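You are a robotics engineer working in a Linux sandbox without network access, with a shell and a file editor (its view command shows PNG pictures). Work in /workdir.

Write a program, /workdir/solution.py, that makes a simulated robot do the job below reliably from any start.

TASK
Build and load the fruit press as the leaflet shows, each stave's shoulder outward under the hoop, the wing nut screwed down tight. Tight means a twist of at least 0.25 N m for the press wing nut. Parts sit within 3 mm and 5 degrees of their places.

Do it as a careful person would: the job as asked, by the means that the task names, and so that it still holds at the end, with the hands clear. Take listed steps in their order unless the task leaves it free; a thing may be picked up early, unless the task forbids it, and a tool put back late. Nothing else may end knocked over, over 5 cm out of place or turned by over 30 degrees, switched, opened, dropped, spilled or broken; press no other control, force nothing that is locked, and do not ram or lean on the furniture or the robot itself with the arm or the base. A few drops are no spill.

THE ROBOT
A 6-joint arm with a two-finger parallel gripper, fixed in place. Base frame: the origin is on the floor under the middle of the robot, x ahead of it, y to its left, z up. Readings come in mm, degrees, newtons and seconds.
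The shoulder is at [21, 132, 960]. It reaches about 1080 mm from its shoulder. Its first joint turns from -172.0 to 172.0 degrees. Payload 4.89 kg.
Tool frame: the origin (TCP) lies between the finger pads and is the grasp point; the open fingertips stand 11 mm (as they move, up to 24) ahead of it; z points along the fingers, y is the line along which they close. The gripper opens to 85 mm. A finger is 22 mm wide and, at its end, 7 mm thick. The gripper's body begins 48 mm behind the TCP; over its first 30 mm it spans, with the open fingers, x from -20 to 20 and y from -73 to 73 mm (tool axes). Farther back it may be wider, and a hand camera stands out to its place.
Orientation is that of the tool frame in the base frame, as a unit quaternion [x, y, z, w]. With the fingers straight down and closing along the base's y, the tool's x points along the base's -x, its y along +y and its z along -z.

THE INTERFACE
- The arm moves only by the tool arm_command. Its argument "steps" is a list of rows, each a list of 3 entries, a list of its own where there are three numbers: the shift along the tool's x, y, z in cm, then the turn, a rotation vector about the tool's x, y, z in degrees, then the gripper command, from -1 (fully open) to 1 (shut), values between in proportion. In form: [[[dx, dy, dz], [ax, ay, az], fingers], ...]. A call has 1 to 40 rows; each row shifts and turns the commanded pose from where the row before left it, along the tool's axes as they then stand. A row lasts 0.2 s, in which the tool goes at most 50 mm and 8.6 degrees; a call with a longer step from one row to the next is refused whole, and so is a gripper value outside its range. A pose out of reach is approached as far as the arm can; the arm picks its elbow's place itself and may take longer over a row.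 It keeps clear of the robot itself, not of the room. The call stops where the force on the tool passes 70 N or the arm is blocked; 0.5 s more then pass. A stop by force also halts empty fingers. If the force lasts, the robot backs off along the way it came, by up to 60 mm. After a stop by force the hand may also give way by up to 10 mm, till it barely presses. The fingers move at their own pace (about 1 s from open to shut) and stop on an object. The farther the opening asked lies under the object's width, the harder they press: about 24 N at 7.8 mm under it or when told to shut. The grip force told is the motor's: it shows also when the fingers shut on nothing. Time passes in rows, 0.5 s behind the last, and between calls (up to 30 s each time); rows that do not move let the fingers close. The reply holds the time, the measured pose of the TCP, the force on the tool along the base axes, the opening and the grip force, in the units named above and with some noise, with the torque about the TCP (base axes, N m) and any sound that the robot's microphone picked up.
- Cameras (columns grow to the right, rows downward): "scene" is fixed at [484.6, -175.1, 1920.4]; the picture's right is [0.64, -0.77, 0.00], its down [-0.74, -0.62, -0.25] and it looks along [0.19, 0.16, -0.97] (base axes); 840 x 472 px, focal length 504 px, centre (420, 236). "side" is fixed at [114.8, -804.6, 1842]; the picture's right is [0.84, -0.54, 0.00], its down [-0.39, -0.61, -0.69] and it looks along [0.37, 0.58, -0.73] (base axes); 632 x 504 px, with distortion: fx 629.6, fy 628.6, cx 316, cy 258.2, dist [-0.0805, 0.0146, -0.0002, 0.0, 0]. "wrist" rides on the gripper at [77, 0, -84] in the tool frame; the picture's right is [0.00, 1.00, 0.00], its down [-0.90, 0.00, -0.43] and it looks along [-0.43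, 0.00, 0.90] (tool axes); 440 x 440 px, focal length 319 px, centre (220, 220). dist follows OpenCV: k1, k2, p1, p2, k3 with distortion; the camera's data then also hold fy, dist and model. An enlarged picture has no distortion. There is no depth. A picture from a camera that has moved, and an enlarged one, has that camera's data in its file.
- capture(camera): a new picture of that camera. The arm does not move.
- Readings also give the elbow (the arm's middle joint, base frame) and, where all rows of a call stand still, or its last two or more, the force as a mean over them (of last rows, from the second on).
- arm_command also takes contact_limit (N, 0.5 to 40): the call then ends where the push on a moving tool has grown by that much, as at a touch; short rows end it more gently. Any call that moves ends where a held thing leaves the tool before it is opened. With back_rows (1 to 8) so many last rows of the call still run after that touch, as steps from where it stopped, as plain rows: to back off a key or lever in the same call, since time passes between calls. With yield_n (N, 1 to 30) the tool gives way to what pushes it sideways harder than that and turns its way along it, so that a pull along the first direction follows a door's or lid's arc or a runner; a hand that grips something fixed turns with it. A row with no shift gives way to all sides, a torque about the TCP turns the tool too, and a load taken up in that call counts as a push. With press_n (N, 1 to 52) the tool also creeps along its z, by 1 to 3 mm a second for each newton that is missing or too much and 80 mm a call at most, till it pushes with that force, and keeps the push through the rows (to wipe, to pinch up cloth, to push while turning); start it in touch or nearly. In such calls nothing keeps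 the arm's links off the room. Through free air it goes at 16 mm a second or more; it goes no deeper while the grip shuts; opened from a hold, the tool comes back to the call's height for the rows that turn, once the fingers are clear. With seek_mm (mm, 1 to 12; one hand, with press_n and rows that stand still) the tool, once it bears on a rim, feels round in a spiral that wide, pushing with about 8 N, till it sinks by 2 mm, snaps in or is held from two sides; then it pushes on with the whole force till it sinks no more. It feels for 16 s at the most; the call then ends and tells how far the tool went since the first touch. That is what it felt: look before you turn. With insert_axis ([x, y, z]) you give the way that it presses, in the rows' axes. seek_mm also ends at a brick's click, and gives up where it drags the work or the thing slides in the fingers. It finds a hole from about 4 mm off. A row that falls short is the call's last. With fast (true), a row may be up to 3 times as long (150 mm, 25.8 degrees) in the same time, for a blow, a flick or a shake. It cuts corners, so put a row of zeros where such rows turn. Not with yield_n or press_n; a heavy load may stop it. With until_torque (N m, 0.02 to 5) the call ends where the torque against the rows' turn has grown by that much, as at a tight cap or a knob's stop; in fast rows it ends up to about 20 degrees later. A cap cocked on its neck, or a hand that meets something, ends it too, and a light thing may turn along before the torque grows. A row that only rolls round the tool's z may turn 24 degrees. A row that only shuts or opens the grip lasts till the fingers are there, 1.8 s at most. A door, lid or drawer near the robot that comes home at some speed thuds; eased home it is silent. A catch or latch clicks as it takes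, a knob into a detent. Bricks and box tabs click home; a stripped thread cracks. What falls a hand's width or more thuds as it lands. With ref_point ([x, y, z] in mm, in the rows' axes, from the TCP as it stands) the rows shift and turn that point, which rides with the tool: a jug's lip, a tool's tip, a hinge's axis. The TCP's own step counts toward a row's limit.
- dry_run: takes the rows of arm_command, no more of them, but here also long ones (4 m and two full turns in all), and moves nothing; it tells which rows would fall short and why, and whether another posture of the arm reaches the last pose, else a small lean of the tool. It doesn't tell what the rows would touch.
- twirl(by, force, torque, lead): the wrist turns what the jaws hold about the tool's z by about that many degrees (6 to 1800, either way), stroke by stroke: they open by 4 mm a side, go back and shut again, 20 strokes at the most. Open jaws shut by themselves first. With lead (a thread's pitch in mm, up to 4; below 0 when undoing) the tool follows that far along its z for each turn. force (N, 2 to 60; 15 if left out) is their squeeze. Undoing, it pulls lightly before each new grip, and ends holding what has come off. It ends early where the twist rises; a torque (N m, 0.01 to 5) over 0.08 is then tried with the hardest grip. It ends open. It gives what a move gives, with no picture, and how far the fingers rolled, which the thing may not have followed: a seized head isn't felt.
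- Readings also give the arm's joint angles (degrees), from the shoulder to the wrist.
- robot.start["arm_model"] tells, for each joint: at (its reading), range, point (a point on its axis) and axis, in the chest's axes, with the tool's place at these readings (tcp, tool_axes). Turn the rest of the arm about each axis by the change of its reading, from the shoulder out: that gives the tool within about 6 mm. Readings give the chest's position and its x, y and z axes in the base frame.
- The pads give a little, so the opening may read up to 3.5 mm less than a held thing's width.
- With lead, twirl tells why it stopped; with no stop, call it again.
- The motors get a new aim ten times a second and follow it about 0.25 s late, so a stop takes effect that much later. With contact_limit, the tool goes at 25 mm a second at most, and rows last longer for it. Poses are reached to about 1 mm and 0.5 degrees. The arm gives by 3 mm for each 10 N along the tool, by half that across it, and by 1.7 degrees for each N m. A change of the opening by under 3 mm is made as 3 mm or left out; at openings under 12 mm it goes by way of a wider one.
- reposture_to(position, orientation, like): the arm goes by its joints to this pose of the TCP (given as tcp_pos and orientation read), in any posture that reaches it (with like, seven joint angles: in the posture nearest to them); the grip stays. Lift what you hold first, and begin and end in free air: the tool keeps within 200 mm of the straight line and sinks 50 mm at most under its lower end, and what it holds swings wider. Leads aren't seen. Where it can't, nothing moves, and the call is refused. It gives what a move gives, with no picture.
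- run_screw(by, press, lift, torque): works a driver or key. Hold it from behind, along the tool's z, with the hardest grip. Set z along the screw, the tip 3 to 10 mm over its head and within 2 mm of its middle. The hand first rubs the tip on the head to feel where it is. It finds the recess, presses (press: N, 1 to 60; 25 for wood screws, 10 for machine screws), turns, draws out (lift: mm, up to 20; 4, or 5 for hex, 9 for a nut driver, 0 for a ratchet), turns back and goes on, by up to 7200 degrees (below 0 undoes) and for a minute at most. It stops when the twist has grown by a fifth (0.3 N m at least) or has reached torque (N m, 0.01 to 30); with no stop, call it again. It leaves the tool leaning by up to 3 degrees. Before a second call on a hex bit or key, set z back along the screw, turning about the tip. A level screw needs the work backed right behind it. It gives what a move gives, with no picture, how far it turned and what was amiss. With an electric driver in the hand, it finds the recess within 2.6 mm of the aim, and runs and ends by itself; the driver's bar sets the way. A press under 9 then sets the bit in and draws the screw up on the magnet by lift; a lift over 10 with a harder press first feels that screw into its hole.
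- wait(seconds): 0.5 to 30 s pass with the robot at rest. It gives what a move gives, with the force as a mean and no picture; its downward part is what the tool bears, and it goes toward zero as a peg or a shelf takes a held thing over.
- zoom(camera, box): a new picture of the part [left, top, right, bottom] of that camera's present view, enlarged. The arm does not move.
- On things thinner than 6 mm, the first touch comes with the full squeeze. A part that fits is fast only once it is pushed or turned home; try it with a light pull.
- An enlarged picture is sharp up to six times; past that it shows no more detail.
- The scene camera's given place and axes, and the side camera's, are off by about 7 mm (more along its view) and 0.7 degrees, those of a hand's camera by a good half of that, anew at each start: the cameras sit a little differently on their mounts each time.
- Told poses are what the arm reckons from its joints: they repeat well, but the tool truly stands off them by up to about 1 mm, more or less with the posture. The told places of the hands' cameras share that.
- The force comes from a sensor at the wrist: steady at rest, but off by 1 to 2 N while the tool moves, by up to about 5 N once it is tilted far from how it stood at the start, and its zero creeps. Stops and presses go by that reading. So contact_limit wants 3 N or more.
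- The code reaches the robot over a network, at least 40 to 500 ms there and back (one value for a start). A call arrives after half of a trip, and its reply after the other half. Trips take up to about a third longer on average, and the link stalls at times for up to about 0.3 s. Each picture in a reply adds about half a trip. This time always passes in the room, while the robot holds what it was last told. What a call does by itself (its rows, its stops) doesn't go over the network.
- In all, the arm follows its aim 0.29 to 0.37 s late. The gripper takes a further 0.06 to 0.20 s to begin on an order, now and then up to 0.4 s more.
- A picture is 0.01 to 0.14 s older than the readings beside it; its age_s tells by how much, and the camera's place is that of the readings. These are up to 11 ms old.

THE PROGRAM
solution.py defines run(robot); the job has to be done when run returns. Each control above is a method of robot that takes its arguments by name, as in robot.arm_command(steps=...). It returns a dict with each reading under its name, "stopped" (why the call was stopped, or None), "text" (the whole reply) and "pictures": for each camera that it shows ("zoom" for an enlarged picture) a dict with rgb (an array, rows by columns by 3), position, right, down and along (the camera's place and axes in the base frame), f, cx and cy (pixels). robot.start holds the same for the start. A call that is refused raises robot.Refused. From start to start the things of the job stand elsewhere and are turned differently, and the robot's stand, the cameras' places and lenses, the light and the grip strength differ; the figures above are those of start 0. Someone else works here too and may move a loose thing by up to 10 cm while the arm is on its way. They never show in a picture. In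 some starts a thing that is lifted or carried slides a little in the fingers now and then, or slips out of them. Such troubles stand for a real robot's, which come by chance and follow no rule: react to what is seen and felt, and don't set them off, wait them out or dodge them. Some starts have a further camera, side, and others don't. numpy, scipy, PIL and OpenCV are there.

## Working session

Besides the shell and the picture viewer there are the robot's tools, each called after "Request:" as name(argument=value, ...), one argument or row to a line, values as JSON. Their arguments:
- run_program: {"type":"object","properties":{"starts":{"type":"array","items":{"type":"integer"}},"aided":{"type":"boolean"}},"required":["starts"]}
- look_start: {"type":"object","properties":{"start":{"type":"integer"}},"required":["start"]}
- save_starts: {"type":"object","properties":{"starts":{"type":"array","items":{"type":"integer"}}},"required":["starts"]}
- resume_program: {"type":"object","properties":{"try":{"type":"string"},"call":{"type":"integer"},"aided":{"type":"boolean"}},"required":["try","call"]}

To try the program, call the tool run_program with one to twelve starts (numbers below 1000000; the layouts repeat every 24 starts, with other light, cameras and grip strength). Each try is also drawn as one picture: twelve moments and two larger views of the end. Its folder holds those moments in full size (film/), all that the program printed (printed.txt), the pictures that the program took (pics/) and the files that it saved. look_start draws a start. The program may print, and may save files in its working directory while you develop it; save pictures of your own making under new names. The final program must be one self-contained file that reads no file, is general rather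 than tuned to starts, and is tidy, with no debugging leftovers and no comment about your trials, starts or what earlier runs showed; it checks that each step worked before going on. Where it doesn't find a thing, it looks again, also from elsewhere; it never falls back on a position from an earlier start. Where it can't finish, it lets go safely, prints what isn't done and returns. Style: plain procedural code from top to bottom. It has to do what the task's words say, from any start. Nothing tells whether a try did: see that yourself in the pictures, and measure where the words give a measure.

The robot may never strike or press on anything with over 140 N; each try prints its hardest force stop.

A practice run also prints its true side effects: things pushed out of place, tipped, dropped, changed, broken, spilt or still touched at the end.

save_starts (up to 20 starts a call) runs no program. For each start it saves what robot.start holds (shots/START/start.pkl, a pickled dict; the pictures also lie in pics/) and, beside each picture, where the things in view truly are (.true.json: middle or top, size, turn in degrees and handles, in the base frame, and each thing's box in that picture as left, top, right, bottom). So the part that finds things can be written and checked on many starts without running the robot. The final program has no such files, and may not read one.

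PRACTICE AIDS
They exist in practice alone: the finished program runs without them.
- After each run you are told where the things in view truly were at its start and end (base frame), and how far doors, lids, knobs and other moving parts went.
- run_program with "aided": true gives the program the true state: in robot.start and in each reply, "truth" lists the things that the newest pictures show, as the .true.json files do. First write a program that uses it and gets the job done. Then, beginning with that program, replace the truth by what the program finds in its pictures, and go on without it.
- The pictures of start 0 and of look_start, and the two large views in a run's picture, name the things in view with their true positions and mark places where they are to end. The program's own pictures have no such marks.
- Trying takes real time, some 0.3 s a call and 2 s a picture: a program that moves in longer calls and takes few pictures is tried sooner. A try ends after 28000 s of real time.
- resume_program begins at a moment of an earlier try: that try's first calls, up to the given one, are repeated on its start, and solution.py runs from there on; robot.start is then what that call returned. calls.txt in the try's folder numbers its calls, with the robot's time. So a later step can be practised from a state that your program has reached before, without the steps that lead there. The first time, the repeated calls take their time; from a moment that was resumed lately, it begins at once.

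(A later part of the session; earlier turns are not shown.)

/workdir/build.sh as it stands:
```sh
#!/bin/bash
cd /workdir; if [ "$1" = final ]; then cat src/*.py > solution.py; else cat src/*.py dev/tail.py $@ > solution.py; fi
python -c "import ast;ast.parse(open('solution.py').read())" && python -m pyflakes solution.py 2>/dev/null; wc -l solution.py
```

```bash
cd /workdir && cat src/g_plan.py src/h_look.py
```

```text
# ---------------------------------------------------------------- planning grips

def grip_at(point, width, yaw=90, cost=0.0, lean=135, twist=0, roll=0):
    """A family of grips: the point between the pads, the width there and how far the hand may lean.

    yaw and roll set the line that the fingers close along; by twist the thing is left to turn into line.
    """
    return {"point": point, "width": width, "yaw": yaw, "cost": cost, "lean": lean, "twist": twist, "roll": roll}


GRIPS = {
    "pulp bundle": [grip_at((-0.3, side * 22, 56), 39.7, lean=30) for side in (-1, 1)]
    + [grip_at((-2.2, side * 30, 56), 37.2, cost=4, lean=15) for side in (-1, 1)]
    + [grip_at((0, 0, 48), 41)]
    + [grip_at((x, 0, 30), 61, 0, cost=9, lean=180, roll=90) for x in (-8, 8)],
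    "board": [grip_at((-0.7, side * 22, 12), 43.2, lean=30) for side in (-1, 1)]
    + [grip_at((-2.1, side * 31, 12), 40.4, cost=4, lean=15) for side in (-1, 1)]
    + [grip_at((0, 0, 12), 44.4)]
    + [grip_at((x, y, 7), 14, 0, cost=9, lean=180, roll=90) for x, y in ((12, 0), (-12, 0), (-10, 25), (-10, -25))],
    "stave": [grip_at((-1.8, 0, 92), 10, lean=15), grip_at((-1.8, 0, 94.5), 10, cost=0.5)]
    + [grip_at((-1.8, 0, 94.5), 10, cost=4 + abs(twist) / 6, lean=60, twist=twist)
       for twist in (-45, -30, -15, 15, 30, 45)]
    + [grip_at((-2, 0, 90), 29.6, 0, cost=3)]
    + [grip_at((0, 0, height), width, yaw, cost=4 + abs(height - 58) / 14)
       for yaw, width in ((90, 13.4), (0, 29.6)) for height in (8, 24, 40, 58, 72)],
    "hoop": [grip_at((side * 85, 0, 12), 16, 0, lean=45) for side in (-1, 1)],
    "block": [grip_at((offset, 0, 22), 22, 0, cost=abs(offset) / 15) for offset in (-28, -22, 0, 22, 28)]
    + [grip_at((0, 0, 22), 78, cost=6, lean=60)],
    "wing nut": [grip_at((0, 0, 22), 36, 0, lean=180)]
    + [grip_at((0, 0, 22), 36, yaw, cost=2, lean=30) for yaw in (-30, 30)]
    + [grip_at((side * 54, 0, 26), 18, yaw, cost=12, lean=60) for side in (-1, 1) for yaw in (-30, 0, 30)],
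}


def obstacles(job, *ignored):
    return np.vstack([points_of(thing) for thing in job["things"] if not any(thing is other for other in ignored)])


def around(points, place, radius):
    return points[norm(points[:, :2] - place[:2]) < radius]


def clearance(job, tool, width, points, held=None):
    """The least gap, up to 25 mm, that the hand, the wrist and a held thing leave to the points and the table."""
    boxes = hand_boxes(width)
    slack = np.repeat([0.0, 4.0], [8, len(boxes) - 8])
    lowest = tool[2, 3] + np.minimum(boxes[:, 0] * tool[2, :3], boxes[:, 1] * tool[2, :3]).sum(1)
    gaps = [25.0, (lowest[8:] - job["table"]).min() - 8]
    local = apply(inverse(tool), points)
    near = local[np.all((local > boxes[:, 0].min(0) - 25) & (local < boxes[:, 1].max(0) + 25), axis=1)]
    if len(near):
        gaps.append((norm(np.maximum(np.maximum(boxes[:, :1] - near, near - boxes[:, 1:]), 0)).min(1) - slack).min())
    joints = np.vstack([posture(job["arm"], tool)["joints"], apply(tool, (0, 0, -170))])
    high = points[points[:, 2] > joints[:, 2].min() - 95][::2]
    gaps.append(joints[:, 2].min() - job["table"] - 80)
    for a, b in zip(joints, joints[1:]) if len(high) else ():
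        share = np.clip((high - a) @ (b - a) / norm(b - a) ** 2, 0, 1)
        gaps.append(norm(high - a - np.outer(share, b - a)).min() - 70)
    if held:
        kind = SHAPES[held["kind"]]
        near = apply(held["grip"], local)
        near = near[np.all(abs(near - kind["middle"]) < np.ptp(kind["corners"], axis=0) / 2 + 25, axis=1)]
        if len(near):
            gaps.append(outside(kind["planes"], near).min())
    return min(gaps)


def lowest_finger(tool, width):
    return min(apply(tool, box_corners(box))[:, 2].min() for box in hand_boxes(width)[:8])


def way_out(tool):
    """The steepest way up that leads along the pads."""
    way = UP - tool[:3, 1] * tool[2, 1]
    return way / norm(way)


def column(job, tool, heights):
    return [drawn_in(job["arm"], shifted(tool, height * way_out(tool))) for height in heights]


def grips_for(job, thing):
    """The ways to take a thing as it lies, cheapest first; "grip" is the tool's pose in the thing's frame."""
    grips, frame = [], thing["pose"]
    for family, side in itertools.product(GRIPS[thing["kind"]], (0, 180)):
        width, twist, pads = family["width"], family["twist"], pose(family["point"], roll=family["roll"])
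        for lean in range(-family["lean"], family["lean"] + 1, 15) if frame[2, 2] > 0.99 or not twist else ():
            tool = frame @ pads @ tool_pose(ORIGIN, family["yaw"] + side + twist, lean)
            tool = tool @ pose((11 - fingertip(width)) * UP)
            if tool[2, 2] > -0.49 or abs(tool[2, 1]) > 0.6:
                continue
            lift = max(0.0, job["table"] + 1.5 - lowest_finger(tool, width))
            tool = shifted(tool, lift * way_out(tool))
            own = apply(inverse(tool) @ frame, SHAPES[thing["kind"]]["surface"])
            if lift < 13 and not np.any((own[:, 2] < -28) & (abs(own[:, 0]) < 22)):
                grips.append({"kind": thing["kind"], "tool": tool, "cost": family["cost"] + lean_cost(tool),
                              "grip": inverse(frame @ pads @ pose(yaw=twist) @ inverse(pads)) @ tool,
                              "width": width, "span": width + 26 * abs(direction(twist)[1]),
                              "rough": family["cost"] > 6})
    return sorted(grips, key=lambda grip: grip["cost"])


def lean_cost(tool):
    return (np.degrees(np.arccos(min(1.0, -tool[2, 2]))) / 15) ** 1.5 / 2


def room_to_take(job, grip, points):
    """The gap that the hand has in coming down for a grip, and the best opening for that."""
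    tool = grip["tool"]
    if not reachable(job["arm"], shifted(tool, 30 * UP)):
        return 0.0, 0.0
    room, opening = max((min(clearance(job, tool, opening, points), (opening - grip["span"]) / 2), opening)
                        for opening in np.minimum(grip["span"] + np.array([22, 14, 9, 6]), FULLY_OPEN))
    for frame in column(job, tool, (20, 45, 80)):
        if room > 0:
            room = min(room, clearance(job, frame, opening, points))
    return room, opening


def room_to_set(job, goal, grip, points):
    """The gap that the hand has when it lets a thing go at a goal."""
    tool = goal["pose"] @ grip["grip"]
    if tool[2, 2] > (-0.999 if goal["threaded"] else -0.49) or grip["rough"] and "place" in goal:
        return 0.0
    if lowest_finger(tool, grip["width"]) < job["table"] + 1:
        return 0.0
    if not (reachable(job["arm"], tool) and reachable(job["arm"], shifted(tool, 110 * UP))):
        return 0.0
    return min(clearance(job, shifted(tool, height * UP), grip["width"] + RELEASE, points) for height in (0, 20, 50))


def in_press(job, thing):
    return norm((middle_of(thing) - job["press"][:3, 3])[:2]) < 80


def make_goal(frame, cost, **more):
    """A pose to set a thing in. It sinks in there by entry, and waits for that at door's way from it.

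    facing is a further cost, by the way that the hand's camera faces.
    """
    return {"pose": frame, "cost": cost, "entry": 0.0, "door": ORIGIN, "facing": ORIGIN, "threaded": False, **more}


def plan_move(job, thing, goals, *ignored):
    """The cheapest grip that takes a thing and sets it at one of the goals, or None."""
    points, best = obstacles(job, thing, *ignored), None
    nearby = around(points, middle_of(thing), 400)
    scenes = [around(points, goal["pose"][:3, 3], 400) for goal in goals]
    least = min((goal["cost"] - norm(goal["facing"]) for goal in goals), default=0)
    for grip in grips_for(job, thing) if goals else ():
        if best and grip["cost"] + least + 1.5 >= best["total"]:
            break
        room, opening = room_to_take(job, grip, nearby)
        for goal, scene in zip(goals, scenes) if room > (LEAST_GAP if in_press(job, thing) else ROOM_TO_TAKE) else ():
            tool = goal["pose"] @ grip["grip"]
            turn = abs(posture(job["arm"], tool)["roll"] - posture(job["arm"], grip["tool"])["roll"])
            total = grip["cost"] + 12 / room + turn / 300
            total += goal["cost"] + lean_cost(tool) + tool[:3, 0] @ goal["facing"]
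            if not best or total + 0.4 < best["total"]:
                gap = room_to_set(job, goal, grip, scene)
                if gap > LEAST_GAP and (not best or total + 4 / gap < best["total"]):
                    best = dict(grip, opening=opening, goal=goal, total=total + 4 / gap)
    return best


def free_spots(job, thing, attitude):
    """Goals on the bare table where a thing would rest in an attitude, clear of all else and within easy reach."""
    kind, spots = SHAPES[thing["kind"]], job["bare"][::7]
    reach = norm(spots - job["arm"]["axis"][:2])
    spots = spots[on_table(job, spots, 70) & (reach > 480) & (reach < 820)]
    resting = laid_flat(job, thing["kind"], attitude)
    resting[:2, 3] -= apply(resting, kind["middle"])[:2]
    others = obstacles(job, thing)[::9, :2]
    room = np.array([norm(others - spot).min() for spot in spots]) - norm(apply(resting, kind["corners"])[:, :2]).max()
    away = norm(spots - middle_of(thing)[:2])
    costs = away / 150 + 200 / np.clip(room, 1, 80) + 2 * ~on_table(job, spots, 130)
    costs += 9 * (away < 90) * stands(thing)
    goals = []
    while len(goals) < 32 and costs.min() < 20:
        spot, cost = spots[costs.argmin()], costs.min()
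        goals += [make_goal(pose((*spot, 0), yaw) @ resting, cost) for yaw in range(0, 360, 45)]
        costs[norm(spots - spot) < 60] = 99
    return goals


def room_to_drag(job, plan, points, depth=0.0):
    frames = [shifted(plan["tool"], share * (plan["shift"] - depth * UP)) for share in (0, 0.3, 0.6, 1, 1.25)]
    return all(reachable(job["arm"], frame) and clearance(job, frame, plan["opening"], points) > 3
               for frame in column(job, plan["tool"], (60, 30)) + frames)


def plan_drag(job, thing):
    """Where to press the shut fingers on a fallen thing, and the shift that draws it into the open; or None."""
    points, own = around(obstacles(job, thing), middle_of(thing), 400), points_of(thing)
    if own[:, 2].min() > job["table"] + 10 or stands(thing) and np.ptp(own[:, 2]) > 50:
        return None
    solid, outlines, best, most = KDTree(points), KDTree(points[:, :2]), None, -np.inf
    least = min(3.0, solid.query(own)[0].min()) - 0.5
    shifts = [length * direction(angle) for length in (50, 90) for angle in range(0, 360, 10)]
    shifts = [shift for shift in shifts if on_table(job, middle_of(thing) + shift, 60)
              and all(solid.query(own[::3] + share * shift)[0].min() > least for share in (0.1, 0.25, 0.5, 0.75, 1))]
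    rooms = [np.mean(np.minimum(outlines.query((own[::9] + shift)[:, :2])[0], 80)) for shift in shifts]
    axis = thing["pose"][:3, np.ptp(SHAPES[thing["kind"]]["corners"], axis=0).argmax()]
    for offset, yaw, lean in itertools.product((0, -14, 14, -28, 28), range(0, 360, 30), (0, 20)):
        place = middle_of(thing) + offset * axis
        place[2] = around(own, place, 10)[:, 2].max(initial=job["table"])
        tool = tool_pose(place, yaw, lean) @ pose(-fingertip(0) * UP)
        for index in np.argsort(rooms)[::-1][:8]:
            merit = rooms[index] - abs(offset) / 2 - lean / 4
            plan = {"tool": tool, "shift": shifts[index], "opening": 0, "press": 6, "tips": False}
            if merit > most and room_to_drag(job, plan, points):
                best, most = plan, merit
    return best


def plan_tip(job, thing):
    """Where to press on a half moon that rests on its side, and the shift that tips it on to its end; or None."""
    axis, own = thing["pose"][:3, 2], points_of(thing)
    if thing["kind"] not in HALF_MOONS or abs(axis[2]) > 0.15 or own[:, 2].min() > job["table"] + 6:
        return None
    points, best, most = around(obstacles(job, thing), middle_of(thing), 400), None, 8.0
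    length, press = (48, 14) if thing["kind"] == "pulp bundle" else (28, 5)
    for end, turn in itertools.product((axis, -axis), (0, 180)):
        way = direction(heading(end))
        place = middle_of(thing) + (np.ptp(own @ axis) / 2 - 7) * way
        place[2] = around(own, place - 6 * way, 17)[:, 2].max(initial=job["table"])
        tool = tool_pose(place, heading(way) + turn) @ pose(-fingertip(20) * UP)
        plan = {"tool": tool, "shift": length * way, "opening": 20, "press": press, "tips": True}
        room = KDTree(points[:, :2]).query((own + 45 * way)[:, :2])[0].min()
        if room > most and on_table(job, place + 50 * way, 50) and room_to_drag(job, plan, points, 20):
            best, most = plan, room
    return best


# ---------------------------------------------------------------- planning paths

def travel(job, goal):
    """Moves the hand to a pose in free air, over all that stands between."""
    points, held = obstacles(job), job["held"]
    width = job["width"] if held else max(job["width"], job["opening"])
    lowest = max(job["aim"][2, 3], goal[2, 3])
    if norm(goal[:2, 3] - job["aim"][:2, 3]) > 60:
        lowest = max(lowest, job["table"] + 145)
    for height in lowest + np.arange(0, 300, 20):
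        out, back = ([drawn_in(job["arm"], shifted(end, lift * UP)) for lift in np.linspace(0, height - end[2, 3], 4)]
                     for end in (job["aim"], goal))
        across = swing_path(job["arm"], out[-1], back[-1])
        if all(clearance(job, frame, width, points, held) > 16 for frame in across[:-1]):
            break
    out, back = (way[1:] + way[-1:] if way[-1][2, 3] - way[0][2, 3] > 3 else [] for way in (out, back))
    return move(job, out + across + back[::-1] + [goal])


def look_from(job, target, side, distance, slant=CAMERA_TILT):
    """Takes the camera to where it sees a target from that side of the line from the robot."""
    radial = heading(target - job["arm"]["axis"])
    eye = target + distance * (np.cos(np.radians(slant)) * UP - np.sin(np.radians(slant)) * direction(radial + side))
    while True:
        sight = target - eye
        tool = tool_pose(ORIGIN, heading(sight), np.degrees(np.arctan2(norm(sight[:2]), -sight[2])) - CAMERA_TILT)
        tool[:3, 3] = eye - apply(tool, CAMERA_PLACE)
        if posture(job["arm"], tool)["spare"] < 8:
            eye = eye - 10 * direction(radial)
        elif job["things"] and clearance(job, tool, FULLY_OPEN, obstacles(job)) < 20:
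            eye = eye + 10 * UP
        else:
            break
    job["opening"] = job["opening"] if job["held"] else FULLY_OPEN
    return travel(job, tool)


def open_way(job, start, goal):
    """Points along a way for the held thing that keeps off other things and the table's edges."""
    cell, low, held = 10.0, job["bare"].min(0) - 60, job["held"]
    places = low + cell * np.stack(np.indices(((job["bare"].max(0) + 60 - low) // cell).astype(int)), axis=-1)
    heights, points = np.zeros(places.shape[:2]), obstacles(job)

    def index(place):
        return tuple(np.clip(np.round((place[..., :2] - low) / cell).astype(int), 0, np.array(heights.shape) - 1).T)

    def widened(radius):
        span = np.arange(-(radius // cell), radius // cell + 1) * cell
        return ndimage.maximum_filter(heights, footprint=np.hypot(*np.meshgrid(span, span)) <= radius)

    np.maximum.at(heights, index(points), points[:, 2] - job["table"])
    half_size = norm(SHAPES[held["kind"]]["corners"][:, :2]).max()
    lift = np.maximum(widened(half_size + 22), widened(75) - held["grip"][2, 3] - 25)
    edge = (places @ job["edges"][:, :2].T + job["edges"][:, 2]).max(-1)
    costs = 1 + ndimage.gaussian_filter(lift, 1) / 20 + widened(70) / 150 + np.maximum(0, edge / 60 + 2) ** 2
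    costs += np.maximum(0, abs(norm(places - job["arm"]["axis"][:2]) - 660) - 220) / 10
    steps = np.array([(i, j) for i in (-1, 0, 1) for j in (-1, 0, 1) if i or j])
    total = np.full(costs.shape, np.inf)
    for _ in range(sum(costs.shape)):
        total[index(goal)] = 0
        options = np.array([np.roll(total, -step, (0, 1)) + np.hypot(*step) * costs for step in steps])
        total = options.min(0)
    way = [index(start)]
    while way[-1] != index(goal):
        way.append(tuple((way[-1] + steps[options[:, *way[-1]].argmin()]) % costs.shape))
    way = ndimage.gaussian_filter1d(places[tuple(np.transpose(way))], 1.5, axis=0, mode="nearest")
    return np.vstack([start[:2], way[2:-2], goal[:2]])


def poses_along(kind, way, start, goal, turn, delay):
    """A thing's poses along a way, at the height of the start; it turns by an angle on the middle stretch."""
    marks = np.r_[0, np.cumsum(norm(np.diff(way, axis=0)))]
    first, last = max(min(40, marks[-1] / 3), delay * marks[-1]), marks[-1] - min(45, marks[-1] / 3)
    unturned = pose(yaw=-turn) @ goal
    count = int(max((last - first) / 20, np.hypot(turn, norm(turn_between(start, unturned))) / 7)) + 2
    stations = np.r_[np.linspace(0, first, int(first / 15) + 2)[:-1], np.linspace(first, last, count),
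                     np.linspace(last, marks[-1], 6)[1:]]
    frames = []
    for mark in stations:
        share = np.clip((mark - first) / max(last - first, 1e-6), 0, 1)
        frame = pose(yaw=share * turn) @ blend(start, unturned, share)
        middle = [np.interp(mark, marks, way[:, 0]), np.interp(mark, marks, way[:, 1]), apply(start, kind["middle"])[2]]
        frames.append(shifted(frame, middle - apply(frame, kind["middle"])))
    return frames, np.clip(np.minimum(stations, marks[-1] - stations) / 3, 2, 15)


def lowest_safe(job, tool, margin, points):
    """How high the tool has to be for the hand and the held thing to keep a margin from the points."""
    held = job["held"]
    corners = apply(tool @ inverse(held["grip"]), SHAPES[held["kind"]]["corners"])
    hanging = tool[2, 3] - min(corners[:, 2].min(), lowest_finger(tool, job["width"]))
    points = around(points, tool[:3, 3], 330)
    height = around(points, tool[:3, 3], 200)[:, 2].max(initial=job["table"]) + hanging + 25
    while height > job["table"] + hanging:
        gap = clearance(job, shifted(tool, (height - tool[2, 3]) * UP), job["width"], points, held) - margin
        if gap < 0:
            return height + 3
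        height -= max(3, gap)
    return job["table"] + hanging


def carry(job, goal):
    """Carries the held thing to a pose, low and round what stands about."""
    held, kind, points = job["held"], SHAPES[job["held"]["kind"]], obstacles(job)
    start, end = job["aim"] @ inverse(held["grip"]), apply(goal, kind["middle"])
    way = open_way(job, apply(start, kind["middle"]), end)
    change = Rotation.from_matrix(goal[:3, :3] @ start[:3, :3].T).as_quat()
    turn = wrapped(2 * heading(change[[3, 2]]))
    for angle, delay in itertools.product((turn, turn - np.copysign(360, turn)), (0, 0.3, 0.55)):
        frames, margins = poses_along(kind, way, start, goal, angle, delay)
        tools = [frame @ held["grip"] for frame in frames]
        if all(reachable(job["arm"], tool, 1) and tool[2, 2] < -0.4 for tool in tools):
            break
    else:
        return move(job, column(job, job["aim"], (5, 20, 50)), step=25) and travel(job, goal @ held["grip"])
    heights = np.array([lowest_safe(job, tool, margin, points) for tool, margin in zip(tools, margins)]) + 7
    heights[:3] = np.maximum(heights[:3], job["aim"][2, 3] + 6)
    heights[-6:] = np.maximum(heights[-6:], (goal @ held["grip"])[2, 3])
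    heights = ndimage.grey_closing(ndimage.maximum_filter1d(heights, 3), 5)
    path = [drawn_in(job["arm"], shifted(tool, (height - tool[2, 3]) * UP), 1) for tool, height in zip(tools, heights)]
    return (move(job, column(job, job["aim"], [4]) + path[:-4], step=21)
            and move(job, path[-4:] + [goal @ held["grip"]], step=10, contact_limit=TOUCH))


# ---------------------------------------------------------------- looking round

def find_base(job, height, yaw):
    """Finds the red base with the hand at a height and a yaw, and the table's colour round the base."""
    move(job, column(job, job["aim"], [height - job["aim"][2, 3]]))
    job["mount"], views = np.zeros(6), []
    for row in ([(590, 170), (620, 0), (590, -170)], [(480, -420), (450, 0), (480, 420)]):
        for x, y in row:
            move(job, swing_path(job["arm"], job["aim"], tool_pose((x, y, height), yaw)))
            views.append(take_view(job))
        low = np.array([400, -600, height - 650])
        volume = evidence(views, [view["colours"]["red"] for view in views], low, low + (700, 1200, 400), 10.0) ** 2
        radii = norm(np.stack(np.mgrid[-12:13, -12:13], axis=-1)) * 10
        disc = np.where(radii < 92, 1.0, -0.5 * (radii < 120)) / np.sum(radii < 92)
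        response = cv2.filter2D(np.ascontiguousarray(volume), -1, disc)
        if response.max() > 0.4:
            break
    else:
        return None
    top = low + 10 * np.array(np.unravel_index(response.argmax(), response.shape))
    ring = top + [radius * direction(angle) for radius in range(130, 260, 8) for angle in range(0, 360, 3)] - 45 * UP
    tints = np.vstack([sample(log_colours(view["rgb"]), project(view, ring))[in_sight(view, ring), :2]
                       for view in views])
    job["cast"] = np.median(tints, axis=0)
    for radius in (0.1, 0.05, 0.03):
        job["cast"] = np.median(tints[norm(tints - job["cast"]) < radius], axis=0)
    cover([], [prepare_view(job, view) for view in views])
    guesses = [pose(top - 45 * UP, yaw) for yaw in range(0, 360, 30)]
    return best_fit("base", guesses, views, (30, 30, 30, 0.01, 0.01, 20), (20, 14, 9, 6, 4))


def calibrate(job, base):
    """Measures the base and the error of the camera's mount from all sides. False where its edges don't fit."""
    job["table"] = base["pose"][2, 3]
    spindle = {"kind": "spindle", "pose": base["pose"] @ pose(FLOOR_OVER_TABLE * UP)}
    job["things"], views, fits = [base, spindle], [], []
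    top, spread = apply(base["pose"], 55 * UP), (20, 20, 20, 0.01, 0.01, 5)
    for side, distance, slant, aside in ((100, 300, 25, 0), (0, 360, 25, 120), (0, 380, 6, 0), (0, 290, 25, 0),
                                         (0, 310, 48, 0), (0, 360, 25, -120), (-80, 300, 25, 0), (-155, 300, 25, 0)):
        look_from(job, top + (0, aside, 0), side, distance, slant)
        views.append(take_view(job, top, 115))
    rough = fit(base, views, spread, (12, 8, 6, 4, 3), mount=job["mount"])
    for yaw in (0, 120, 240):
        turned = dict(base, pose=base["pose"] @ pose(yaw=yaw))
        for view in views:
            view["camera"] = nudged(view["told"], rough)
        mount = fit(turned, views, spread, (3, 2, 2, 1.5, 1, 1, 0.7, 0.7), top_edges, rough)
        match = np.mean([find_edges(view, *top_edges(turned, view), 2, 2)[1] > 0.15 for view in views])
        fits.append((match, turned["pose"], mount))
    match, base["pose"], job["mount"] = max(fits, key=lambda one: one[0])
    job["table"] = base["pose"][2, 3]
    job["press"] = spindle["pose"] = base["pose"] @ pose(FLOOR_OVER_TABLE * UP)
    return match > 0.7


def find_press(job):
    """Finds the base where the scene camera looks, faces it and measures it; if need be with a second look."""
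    scene, height = job["robot"].start["pictures"]["scene"], job["tool"][2, 3]
    eye, along = np.array(scene["position"]), np.array(scene["along"])
    turn_frame(job, heading(eye + along * (height - 400 - eye[2]) / along[2]))
    for yaw in (0, 25):
        base = find_base(job, height, yaw)
        if base:
            skew = wrapped(heading(base["pose"][:3, 0]), 120)
            base["pose"] = turn_frame(job, skew if abs(skew) < 25 else 0) @ base["pose"]
            if calibrate(job, base):
                return True
    return False


def survey(job, side=0.0):
    """Looks over the whole table from a side, and notes what is on it."""
    middle, views = np.r_[job["press"][:2, 3], job["table"]], []
    for x, turn, row in ((-70, 20, range(-520, 601, 220)), (170, -20, range(580, -521, -220))):
        for y in row:
            look_from(job, middle + (x, y, 0), side + turn, 440)
            views.append(take_view(job))
    low, high = middle + (-330, -750, 0), middle + (460, 800, 190)
    if "edges" not in job:
        map_table(job, views, low, high)
    look_again(job, views, low + 2 * UP, high, 8)


def inspect(job, place, sides=(-50, 50), distance=280, slant=CAMERA_TILT):
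    """Looks at a place from near by."""
    target, views = np.r_[place[:2], max(place[2], job["table"] + 25)], []
    for side in sides:
        look_from(job, target, side, distance, slant)
        views.append(take_view(job))
    low = np.r_[place[:2] - 170, job["table"] + 2]
    look_again(job, views, low, low + (340, 340, 190), 3)
    return views


def study(job, thing):
    """Looks at a thing before it is taken, and from more sides if it has tumbled. False where it isn't there."""
    if stands(thing):
        inspect(job, middle_of(thing))
    if is_known(job, thing) and not stands(thing):
        inspect(job, middle_of(thing), (-125, -45, 45, 125), 240, 38)
    return is_known(job, thing)
```

```bash
cd /workdir && cat src/i_steps.py; cat lf lg; ls runs
```

```text
# ---------------------------------------------------------------- taking and setting down

def holding(job):
    """Whether the fingers still hold the thing as they took it."""
    if job["held"] and abs(job["width"] - job["held"]["width"]) > max(4.0, job["held"]["width"] / 4):
        job["held"] = None
    return job["held"] is not None


def held_pose(job):
    return job["tool"] @ inverse(job["held"]["grip"])


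def measure_held(job, pushed=False):
    """Looks by its ends how far the held thing has sunk or drooped in the fingers, or was turned by a push."""
    start = {"kind": job["held"]["kind"], "pose": held_pose(job)}
    view = take_view(job, middle_of(start), SHAPES[start["kind"]]["radius"] + 15)
    points, normals, image = silhouette_edges(start, view)
    ends = (abs(normals[:, 1]) > 0.4) & in_sight(view, points)
    points, normals = apply(inverse(start["pose"]), points[ends]), normals[ends]
    pads, up = job["tool"] @ pose((0, 0, fingertip(job["width"]) - 8)), way_out(job["tool"])
    pads[:3, 0], pads[:3, 2] = np.cross(up, pads[:3, 1]), -up
    lever, scale = apply(inverse(pads), middle_of(start))[0], scale_at(view, middle_of(start))
    sag, droop = (0.3, 3.0) if pushed else (3.0, -np.copysign(3.0, lever) if abs(lever) > 8 else 0.02)
    slack = 3.0 if start["kind"] != "stave" else 0.8 if pushed else 1.8

    def edges(thing, _):
        return apply(thing["pose"], points), normals, image

    def match(thing):
        falls = find_edges(view, *edges(thing, view), slack * scale, max(2.0, 0.6 * scale))[1]
        return np.mean(np.minimum(falls / 0.15, 1))

    best, most = start, max(0.4, match(start) + 0.2) if len(points) > 3 else 1.0
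    for down, about in ((0, 0), (2, 0), (4, 0), (0, 2), (2, 2), (0, -2 if pushed else 4)) if most < 1 else ():
        thing = dict(start, pose=pads @ pose((0, 0, down * sag), pitch=about * droop) @ inverse(pads) @ start["pose"])
        fit(thing, [view], (0.02, 0.02, sag, 0.02, abs(droop), 0.02), (4, 2.5, 1.5, 1), edges, about=pads)
        if match(thing) > most:
            best, most = thing, match(thing) + 0.05
    job["held"]["grip"] = inverse(best["pose"]) @ job["tool"]


def trimmed(job, goal, point):
    """The goal, shifted by as much as a point that rides with the tool lags behind its aim."""
    return shifted(goal, (apply(job["aim"], point) - apply(job["tool"], point)).clip(-2, 2))


def take(job, thing, plan):
    """Grips a thing after a last look from above it. False where it wasn't there."""
    tool = plan["tool"]
    job["opening"] = plan["opening"]
    if not travel(job, column(job, tool, [80])[0]):
        return False
    view = take_view(job)
    cover([other for other in job["things"] if other is not thing], [view])
    found = best_fit(thing["kind"], [thing["pose"]], [view], (2, 2, 0.1, 0.1, 0.1, 3), (3, 2, 1))
    if found["sights"] > 0.25 and found["score"] < 0.5 * thing["score"]:
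        return False
    move(job, column(job, tool, (55, 35)), step=20)
    if move(job, [trimmed(job, tool, ORIGIN)], step=5, contact_limit=5):
        set_grip(job, 0)
        if abs(job["width"] - plan["width"]) < 4:
            miss = np.r_[(inverse(tool) @ job["tool"])[:3, 3], turn_between(tool, job["tool"])] * (1, 0, 1, 0, 1, 0)
            job["held"] = dict(plan, grip=nudged(plan["grip"], miss), moves=thing.get("moves", 0) + 1)
            forget(job, thing)
            return True
        set_grip(job, plan["opening"])
    move(job, column(job, job["aim"], (20, 50, 80)), step=20)
    return False


def let_go(job):
    """Opens the fingers a little and draws the hand up; gives the thing as it was left."""
    thing = {"kind": job["held"]["kind"], "pose": held_pose(job), "moves": job["held"]["moves"], "score": 0.5}
    set_grip(job, min(FULLY_OPEN, job["width"] + RELEASE))
    job["held"] = None
    job["things"].append(thing)
    move(job, column(job, job["aim"], (8, 20, 40, 70, 100)), step=20)
    return thing


def lower(job, goal, entry):
    """Lowers the held thing till it bears. True where that is on the goal, and not on the rim of its entry."""
    tool = goal @ job["held"]["grip"]
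    foot = inverse(job["held"]["grip"])[:3, 3]
    over = max(entry + 4, held_pose(job)[2, 3] - goal[2, 3] - 3)
    if move(job, [trimmed(job, shifted(tool, over * UP), foot)], step=5, contact_limit=TOUCH):
        tool = trimmed(job, tool, foot)
        move(job, [shifted(tool, (entry + 3) * UP), shifted(tool, -15 * UP)], step=2, contact_limit=TOUCH)
    return holding(job) and held_pose(job)[2, 3] - goal[2, 3] < (9.0 if entry != THREAD_LEAD_IN else 3.5)


def waiting_pose(job, goal):
    """Where the held thing is measured before it goes in: over its goal, or a stave out where its foot shows."""
    frame = shifted(goal["pose"], (goal["entry"] + 12) * UP + goal["door"])
    tool = frame @ job["held"]["grip"]
    rise = lowest_safe(job, tool, 4, obstacles(job)) - tool[2, 3] if norm(goal["door"]) else 0
    return shifted(frame, max(0, rise) * UP)


def set_down(job, goal):
    """Carries the held thing to a goal and feels for its seat there. False where it finds none or is lost."""
    frame = goal["pose"]
    if norm(held_pose(job)[:3, 3] - frame[:3, 3]) < 6 and norm(turn_between(held_pose(job), frame)) < 8:
        move(job, [shifted(job["aim"], 4 * UP)])
        return holding(job) and lower(job, frame, 0.0)
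    for _ in range(3):
        if carry(job, waiting_pose(job, goal)):
            break
        if holding(job):
            move(job, column(job, job["aim"], [15]), step=10)
        if not holding(job):
            return False
        measure_held(job, True)
    else:
        return False
    for tried, (ahead, aside) in enumerate(FEELERS):
        if not holding(job):
            break
        measure_held(job, tried > 0)
        along = np.cross((frame @ job["held"]["grip"])[:3, 1], UP)
        if lower(job, shifted(frame, ahead * along + aside * np.cross(UP, along)), goal["entry"]):
            return True
        if holding(job):
            back = waiting_pose(job, goal) @ job["held"]["grip"]
            raised = shifted(job["aim"], max(5, back[2, 3] - job["aim"][2, 3]) * UP)
            move(job, [raised, shifted(back, (raised[2, 3] - back[2, 3]) * UP)], step=10)
    return False


def lower_blind(job):
    """Lowers the hand straight down till what it holds bears on something."""
    move(job, [shifted(job["aim"], (job["table"] + 10 - job["aim"][2, 3]) * UP)], step=5, contact_limit=4)


def put_aside(job):
    """Stands the held thing on a free spot of the table, or failing that lets it go where it bears."""
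    thing = {"kind": job["held"]["kind"], "pose": held_pose(job)}
    points = obstacles(job)
    spot = next((spot for attitude in (pose(), thing["pose"]) for spot in free_spots(job, thing, attitude)
                 if room_to_set(job, spot, job["held"], points) > 8), None)
    if not (spot and set_down(job, spot)) and holding(job):
        lower_blind(job)
    return let_go(job) if holding(job) else None


def drag(job, thing, plan):
    """Presses on a fallen thing, draws it over the table or on to its end, and looks for it anew."""
    tool, shift = plan["tool"], plan["shift"]
    job["opening"] = plan["opening"]
    travel(job, column(job, tool, [60])[0])
    move(job, column(job, tool, [20]), step=20)
    if not move(job, [shifted(tool, -12 * UP)], step=3, contact_limit=TOUCH):
        move(job, [job["aim"]] * 4 + [shifted(job["aim"], shift)], step=3, press_n=plan["press"])
        job["aim"] = job["tool"]
        move(job, [shifted(job["aim"], 8 * UP + 12 * shift / norm(shift))], step=5)
    move(job, column(job, job["aim"], (20, 50, 80)), step=20)
    thing["pose"] = shifted(thing["pose"], shift)
    if plan["tips"]:
        forget(job, thing)
    inspect(job, middle_of(thing), (-80, 0, 80), 300)


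def look_for_fallen(job, name):
    """Looks for a part that has slipped out of the hand, and whether it has upset the press."""
    below = np.r_[job["tool"][:2, 3], job["table"] + 45]
    if job["width"] > 3:
        lower_blind(job)
        set_grip(job, min(FULLY_OPEN, job["width"] + RELEASE))
    move(job, column(job, job["aim"], (20, 60, 100)), step=20)
    if norm(below - job["press"][:3, 3]) < 150:
        check_press(job)
    inspect(job, below, (-80, 0, 80), 330)
    if short_of(job, [name]):
        survey(job)


def carry_out(job, thing, plan):
    """Takes a thing to the plan's goal and checks it there."""
    if not take(job, thing, plan):
        return
    goal = plan["goal"]
    if not set_down(job, goal) or goal["threaded"] and not start_nut(job):
        if not (holding(job) and put_aside(job)):
            look_for_fallen(job, thing["kind"])
    elif goal["threaded"]:
        job["tight"] = screw_down(job)
        job["things"].append(dict(thing, place=goal["place"], pose=goal["pose"]))
    else:
        thing = let_go(job)
        if "place" in goal:
            thing.update(place=goal["place"], goal=goal["pose"], pose=goal["pose"])
            check_place(job, thing)


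# ---------------------------------------------------------------- checking the press

def press_views(job, height, sides):
    target, views = apply(job["press"], height * UP), []
    for side in sides:
        look_from(job, target, side, 270)
        views.append(take_view(job, target, 110))
    return views


def near_enough(thing, limit=2.8, angle=4.5):
    """Whether a part lies on its goal, to within a distance and an angle."""
    error = middle_of(thing) - apply(thing["goal"], SHAPES[thing["kind"]]["middle"])
    return norm(error[:2]) < limit and error[2] < 4 and norm(turn_between(thing["goal"], thing["pose"])) < angle


def in_place(job, thing, views):
    """Checks that the views show a part at its goal; if they don't, it counts as loose again."""
    name, goal = thing["kind"], thing["goal"]
    cover([other for other in job["things"] if other is not thing], views)
    found = best_fit(name, [goal], views, SEATED if name == "stave" else STACKED, (4, 3, 2, 1.5, 1))
    if found["score"] < 0.75 and name not in ("stave", "hoop"):
        guesses = [goal @ pose((x, y, 0), yaw) for x in (-5, 5) for y in (-5, 5) for yaw in (-12, 0, 12)]
        found = max(found, best_fit(name, guesses, views, STACKED, (7, 5, 3, 2, 1.5, 1)), key=score_of)
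    limit = 2.6 if name in ("stave", "hoop") or thing["moves"] > 3 else 1.8
    there = found["score"] > (0.2 if name == "hoop" else 0.5) and near_enough(dict(found, goal=goal), limit, 3.5)
    if found["sights"] > 0.5 and not there:
        thing.update(found, left=thing.pop("place"))


def check_place(job, thing):
    """Looks at a part that has just been set in the press; at the staves, once they all stand."""
    if thing["kind"] != "stave":
        in_place(job, thing, press_views(job, middle_of(thing)[2] - job["press"][2, 3], (-50, 50)))
    elif thing["place"][0] not in steps_to_do(job):
        check_press(job)


def check_press(job):
    """Looks from all round at the parts that went into the press last."""
    begun = [step for step in STEPS if filled(job, step)]
    if begun:
        views = press_views(job, 70, (-140, -45, 45, 140))
        for thing in [thing for thing in job["things"] if "place" in thing and thing["place"][0] == begun[-1]]:
            in_place(job, thing, views)


# ---------------------------------------------------------------- the wing nut

def round_spindle(job, tool, angle):
    """Poses that take the tool round the spindle by an angle, clockwise as seen from above."""
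    parts = np.linspace(0, angle, int(abs(angle) / 4.7) + 2)[1:]
    return [job["press"] @ pose(yaw=-part) @ inverse(job["press"]) @ tool for part in parts]


def stroke(job):
    """Presses on the nut and turns it as far as the wrist goes. False where the twist rises first."""
    angle = STROKE_END - posture(job["arm"], job["tool"])["roll"]
    return move(job, round_spindle(job, job["aim"], angle), press_n=6, until_torque=0.15)


def start_nut(job):
    """Turns the held nut on to the thread, and tries with a light pull whether it has caught."""
    for _ in range(3):
        if stroke(job):
            if not move(job, [shifted(job["aim"], 9 * UP)], step=1, contact_limit=11):
                return holding(job)
        elif holding(job):
            move(job, round_spindle(job, job["aim"], STROKE_START - posture(job["arm"], job["tool"])["roll"]))
        if not (holding(job) and move(job, [shifted(job["aim"], 25 * UP)], step=5, contact_limit=11)
                and set_down(job, job["held"]["goal"])):
            break
    return False


def grip_anew(job):
    """Lets go of the nut, turns back over its wings by half a turn and grips it again."""
    tool = tool_pose((*job["press"][:2, 3], job["tool"][2, 3]), heading(job["tool"][:3, 0]))
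    set_grip(job, job["held"]["width"] + 10)
    job["aim"] = job["tool"]
    raised = shifted(job["aim"], 28 * UP)
    back = round_spindle(job, raised, -180)[::3][:-1]
    move(job, [raised, raised] + back + [shifted(tool, 28 * UP)], step=15, turn=20)
    move(job, [trimmed(job, tool, ORIGIN)], step=5, contact_limit=TOUCH)
    set_grip(job, 0)


def tighten(job):
    """Turns on degree by degree till the nut bears the twist wanted."""
    for _ in range(20):
        move(job, round_spindle(job, job["aim"], 1.0))
        if job["twist"] > TIGHT:
            return True
    return False


def screw_down(job):
    """Screws the started nut down on the blocks, tightens it and lets go. False where it isn't tight."""
    top, tight = job["tool"][2, 3], False
    for _ in range(24):
        if posture(job["arm"], job["tool"])["roll"] > STROKE_END - 90:
            grip_anew(job)
        tight = holding(job) and not stroke(job) and tighten(job)
        if tight or not holding(job):
            break
    down = top - job["tool"][2, 3]
    set_grip(job, job["width"] + 14)
    job["held"], job["aim"] = None, job["tool"]
    move(job, column(job, job["aim"], (10, 30, 60)), step=20)
    return tight and down > 6


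# ---------------------------------------------------------------- the leaflet's steps

def filled(job, step):
    """The numbers of a step's places that hold their part."""
    return [thing["place"][1] for thing in job["things"] if "place" in thing and thing["place"][0] == step]


def steps_to_do(job):
    return [step for step, (_, _, places) in STEPS.items() if len(filled(job, step)) < len(places)]


def open_goals(job, step):
    """The goals for the places of a step that are still empty."""
    name, entry, places = STEPS[step]
    done, goals = filled(job, step), []
    for index, place in enumerate(places):
        if index in done:
            continue
        frame, turns = job["press"] @ pose(*place), [0]
        goal = make_goal(frame, 0.5, entry=entry, place=(step, index))
        if name == "stave":
            before, after = ((index + side) % len(places) in done for side in (-1, 1))
            goal.update(cost=1.5 - 0.7 * (before or after), facing=0.4 * (before - after) * frame[:3, 1],
                        door=30 * frame[:3, 0])
        elif name == "wing nut":
            tool = frame @ tool_pose(ORIGIN)
            turn = posture(job["arm"], tool)["roll"] - STROKE_START
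            turns = [turn, turn + 180]
            goal.update(cost=5, facing=-5 * (pose(yaw=turn) @ tool)[:3, 0], threaded=True)
        elif name in ("hoop", "block"):
            turns = [0, 180]
        goals += [dict(goal, pose=frame @ pose(yaw=turn)) for turn in turns]
    return goals


def plan_aside(job, thing, *ignored):
    """A plan that stands a thing on a free spot, or else lays it there as it lies now."""
    plan = plan_move(job, thing, free_spots(job, thing, pose()), *ignored)
    if not plan and not stands(thing):
        spots = free_spots(job, thing, thing["pose"])
        for spot in spots:
            spot["cost"] += 4 * spot["pose"][:3, 2] @ direction(heading(spot["pose"][:3, 3])) + 4
        plan = plan_move(job, thing, spots, *ignored)
    return plan


def in_the_way(job, plan, others):
    """Those of the others that leave the hand no room to carry out a plan."""
    return [other for other in others if room_to_take(job, plan, points_of(other))[0] <= ROOM_TO_TAKE
            or room_to_set(job, plan["goal"], plan, points_of(other)) <= LEAST_GAP]


def make_way(job, thing, goals, depth=0):
    """A thing to set aside, with its plan: the one that can't be put in as it stands, or one in its way."""
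    others = [other for other in job["things"] if is_loose(other) and other is not thing]
    wish = plan_move(job, thing, goals, *others)
    crowded = wish and any(room_to_set(job, wish["goal"], wish, points_of(other)) <= LEAST_GAP for other in others)
    if not (crowded or wish and thing.get("moves", 0) > 1) and (plan := plan_aside(job, thing)):
        return thing, plan
    wish = wish or plan_aside(job, thing, *others)
    for other in in_the_way(job, wish, others) if wish and depth < 2 else ():
        if study(job, other) and (found := make_way(job, other, [], depth + 1))[1]:
            return found
    return thing, None


def free_up(job, thing, goals):
    """Rights a thing that can't be put in as it lies, moves it into the open, or clears the way to it."""
    if plan := plan_tip(job, thing):
        drag(job, thing, plan)
        return
    moved, plan = make_way(job, thing, goals)
    if plan:
        carry_out(job, moved, plan)
    elif is_known(job, thing) and (plan := plan_drag(job, thing)):
        drag(job, thing, plan)


def clear_round_press(job):
    """Sets aside those parts that the hand could not take once the basket stands."""
    basket = np.vstack([apply(job["press"] @ pose(*place), SHAPES[name]["surface"])
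                        for name, _, places in list(STEPS.values())[:4] for place in places])

    def hemmed_in(thing):
        return (thing["kind"] in ("block", "wing nut") and norm(middle_of(thing) - job["press"][:3, 3]) < 200
                and all(room_to_take(job, grip, basket)[0] <= 5 for grip in grips_for(job, thing) if grip["cost"] < 3))

    for _ in range(6):
        thing = next(filter(hemmed_in, job["things"]), None)
        if thing and study(job, thing):
            free_up(job, thing, [])


def next_part(job, name):
    """The loose part of a kind to take next: the uppermost in the press, else the nearest that gave no trouble."""
    def order(thing):
        if in_press(job, thing):
            return 0, -middle_of(thing)[2]
        return 1 + thing.get("tries", 0), norm(middle_of(thing) - job["press"][:3, 3])

    return min((thing for thing in job["things"] if thing["kind"] == name and is_loose(thing)), key=order, default=None)


def work_on(job, step, thing):
    """Makes one try at putting a part in a place of a step."""
    thing["tries"] = thing.get("tries", 0) + 1
    goals = open_goals(job, step) if thing["pose"][2, 2] > 0.95 else []
    for goal in goals:
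        goal["cost"] += norm(goal["pose"][:3, 3] - thing["pose"][:3, 3]) / (5 if in_press(job, thing) else 200)
    goals.sort(key=lambda goal: goal["cost"])
    if plan := plan_move(job, thing, goals):
        carry_out(job, thing, plan)
    elif "left" in thing and near_enough(thing):
        thing["place"] = thing["left"]
    elif thing["tries"] > 1 or next_part(job, thing["kind"]) is thing:
        free_up(job, thing, goals)
    if thing["tries"] > 3 and is_loose(thing):
        forget(job, thing)


def build(job):
    """Keeps working on the first step that has an empty place, till none is left or one won't come right."""
    tries, surveys = Counter(), Counter()
    while steps := steps_to_do(job):
        step, (name, _, places) = steps[0], STEPS[steps[0]]
        if tries[step] > 20 + 5 * len(places) or surveys[step] > 5:
            return
        if name == "stave" and not tries[step]:
            clear_round_press(job)
        tries[step] += 1
        thing = next_part(job, name)
        if not thing:
            surveys[step] += 1
            survey(job, (0, 40, -40)[surveys[step] % 3])
        elif study(job, thing):
            work_on(job, step, thing)


def run(robot):
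    job = {"robot": robot, "arm": measure_arm(robot.start), "frame": np.eye(4), "opening": FULLY_OPEN,
           "cast": np.zeros(2), "things": [], "held": None, "tight": False, "chance": np.random.default_rng(0)}
    take_reading(job, robot.start)
    job["aim"] = job["tool"]
    try:
        if find_press(job):
            survey(job)
            if short_of(job, GRIPS):
                survey(job, 40)
            build(job)
    except robot.Refused as refusal:
        print("The robot refused a call:", refusal)
        job["aim"] = job["tool"]
    if job["held"]:
        lower_blind(job)
        let_go(job)
    move(job, column(job, job["aim"], [80]))
    undone = steps_to_do(job) + ([] if job["tight"] else ["tightening the nut"])
    print("Not done: " + ", ".join(undone) + "." if undone else "The press is built and loaded, and its nut is tight.")
#!/bin/bash
# troubles only
for r in "$@"; do echo "== $r"; /workdir/lg $r 'CHECK False|TAKE F|make|STEP.*False|!!|fallen|aside|drag|SLID|nut False|tighten|surv|lower F|carry F' 170 | sed -e 's/^\[.*\]#/#/' -e 's/; the commanded pose.*measured one//' -e 's/ grip \[.*//' -e 's/ ba[0-9]* sp0//'; done
#!/bin/bash
# compact log view: lg RUN [grep pattern]
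sed -e 's/  */ /g' -e 's/\[ /[/g' -e 's/ \]/]/g' -e 's/short \[\]//' -e 's/ f-*[01]\.[0-9]* v-*[0-9.]*//g' -e 's/array//g' -e 's/ t[0-9]* / /' /workdir/runs/$1*/log.txt | grep -E "${2:-.}" | cut -c1-${3:-190}
002_start0
003_start0
004_start0
005_start0
006_start0
007_start0
008_start25
008_start26
008_start27
008_start28
008_start29
008_start30
009_start25
010_start24
010_start26
010_start27
010_start28
010_start29
010_start30
010_start31
010_start32
010_start33
010_start34
010_start35
011_start25
012_start25
013_start25
014_start25
015_start24
015_start26
015_start27
016_start24
016_start27
017_start26
017_start29
018_start26
018_start28
018_start29
019_start26
020_start26
021_start30
021_start31
022_start30
022_start31
023_start32
023_start33
023_start34
024_start30
025_start30
026_start30
027_start30
028_start30
029_start31
030_start32
031_start12
031_start13
031_start14
031_start15
032_start14
```

```bash
cd /workdir && ./build.sh && ls runs/032_start14 && tail -5 runs/032_start14/log.txt
```

```text
1875 solution.py
pics
tail: cannot open 'runs/032_start14/log.txt' for reading: No such file or directory
```

Request:
run_program(
  starts=[38],
)

```text
start 38: the program ran to its end; ended at 3124 s after 1407 calls; force stops 0; side effects: none; picture: runs/034_start38/film.png
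truly, at the start (base frame, mm): oak stave middle [655.0, -631.0, 792.0], turned 122.0 degrees; oak stave middle [326.0, -340.0, 792.0], turned 164.0 degrees; oak stave middle [329.0, -477.0, 792.0], turned 167.0 degrees; oak stave middle [148.0, -593.0, 792.0], turned 74.0 degrees; oak stave middle [509.0, -323.0, 792.0], turned -109.0 degrees; oak stave middle [593.0, -567.0, 792.0], turned -48.0 degrees; oak stave middle [514.0, -716.0, 792.0], turned -79.0 degrees; oak stave middle [413.0, -705.0, 792.0], turned 23.0 degrees; oak stave middle [677.0, -485.0, 792.0], turned -15.0 degrees; oak stave middle [374.0, -520.0, 792.0], turned -25.0 degrees; pulp bundle middle [453.0, -658.0, 771.0], turned -139.0 degrees; half-moon board middle [453.0, -355.0, 747.0], turned -126.0 degrees; pulp bundle middle [398.0, -408.0, 771.0], turned 51.0 degrees; half-moon board middle [496.0, -219.0, 747.0], turned -57.0 degrees; press block middle [-83.0, -797.0, 751.0], turned -58.0 degrees; press block middle [-165.0, -920.0, 751.0], turned 48.0 degrees
truly, at the end (base frame, mm): oak stave middle [655.0, -631.0, 792.0], turned 122.0 degrees; oak stave middle [326.0, -340.0, 792.0], turned 164.0 degrees; oak stave middle [329.0, -477.0, 792.0], turned 167.0 degrees; oak stave middle [148.0, -593.0, 792.0], turned 74.0 degrees; oak stave middle [509.0, -323.0, 792.0], turned -109.0 degrees; oak stave middle [593.0, -567.0, 792.0], turned -48.0 degrees; oak stave middle [514.0, -716.0, 792.0], turned -79.0 degrees; oak stave middle [413.0, -705.0, 792.0], turned 23.0 degrees; oak stave middle [677.0, -485.0, 792.0], turned -15.0 degrees; oak stave middle [374.0, -520.0, 792.0], turned -25.0 degrees; pulp bundle middle [666.0, -260.0, 771.0], turned -58.0 degrees; half-moon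 board middle [453.0, -355.0, 747.0], turned -126.0 degrees; pulp bundle middle [778.0, -392.0, 771.0], turned -66.0 degrees; half-moon board middle [496.0, -219.0, 747.0], turned -57.0 degrees; press block middle [-83.0, -797.0, 751.0], turned -58.0 degrees; press block middle [-165.0, -920.0, 751.0], turned 48.0 degrees
Not done: the pulp bundles, the boards, the staves, the hoop, the lower blocks, the upper blocks, the wing nut, tightening the nut.
```

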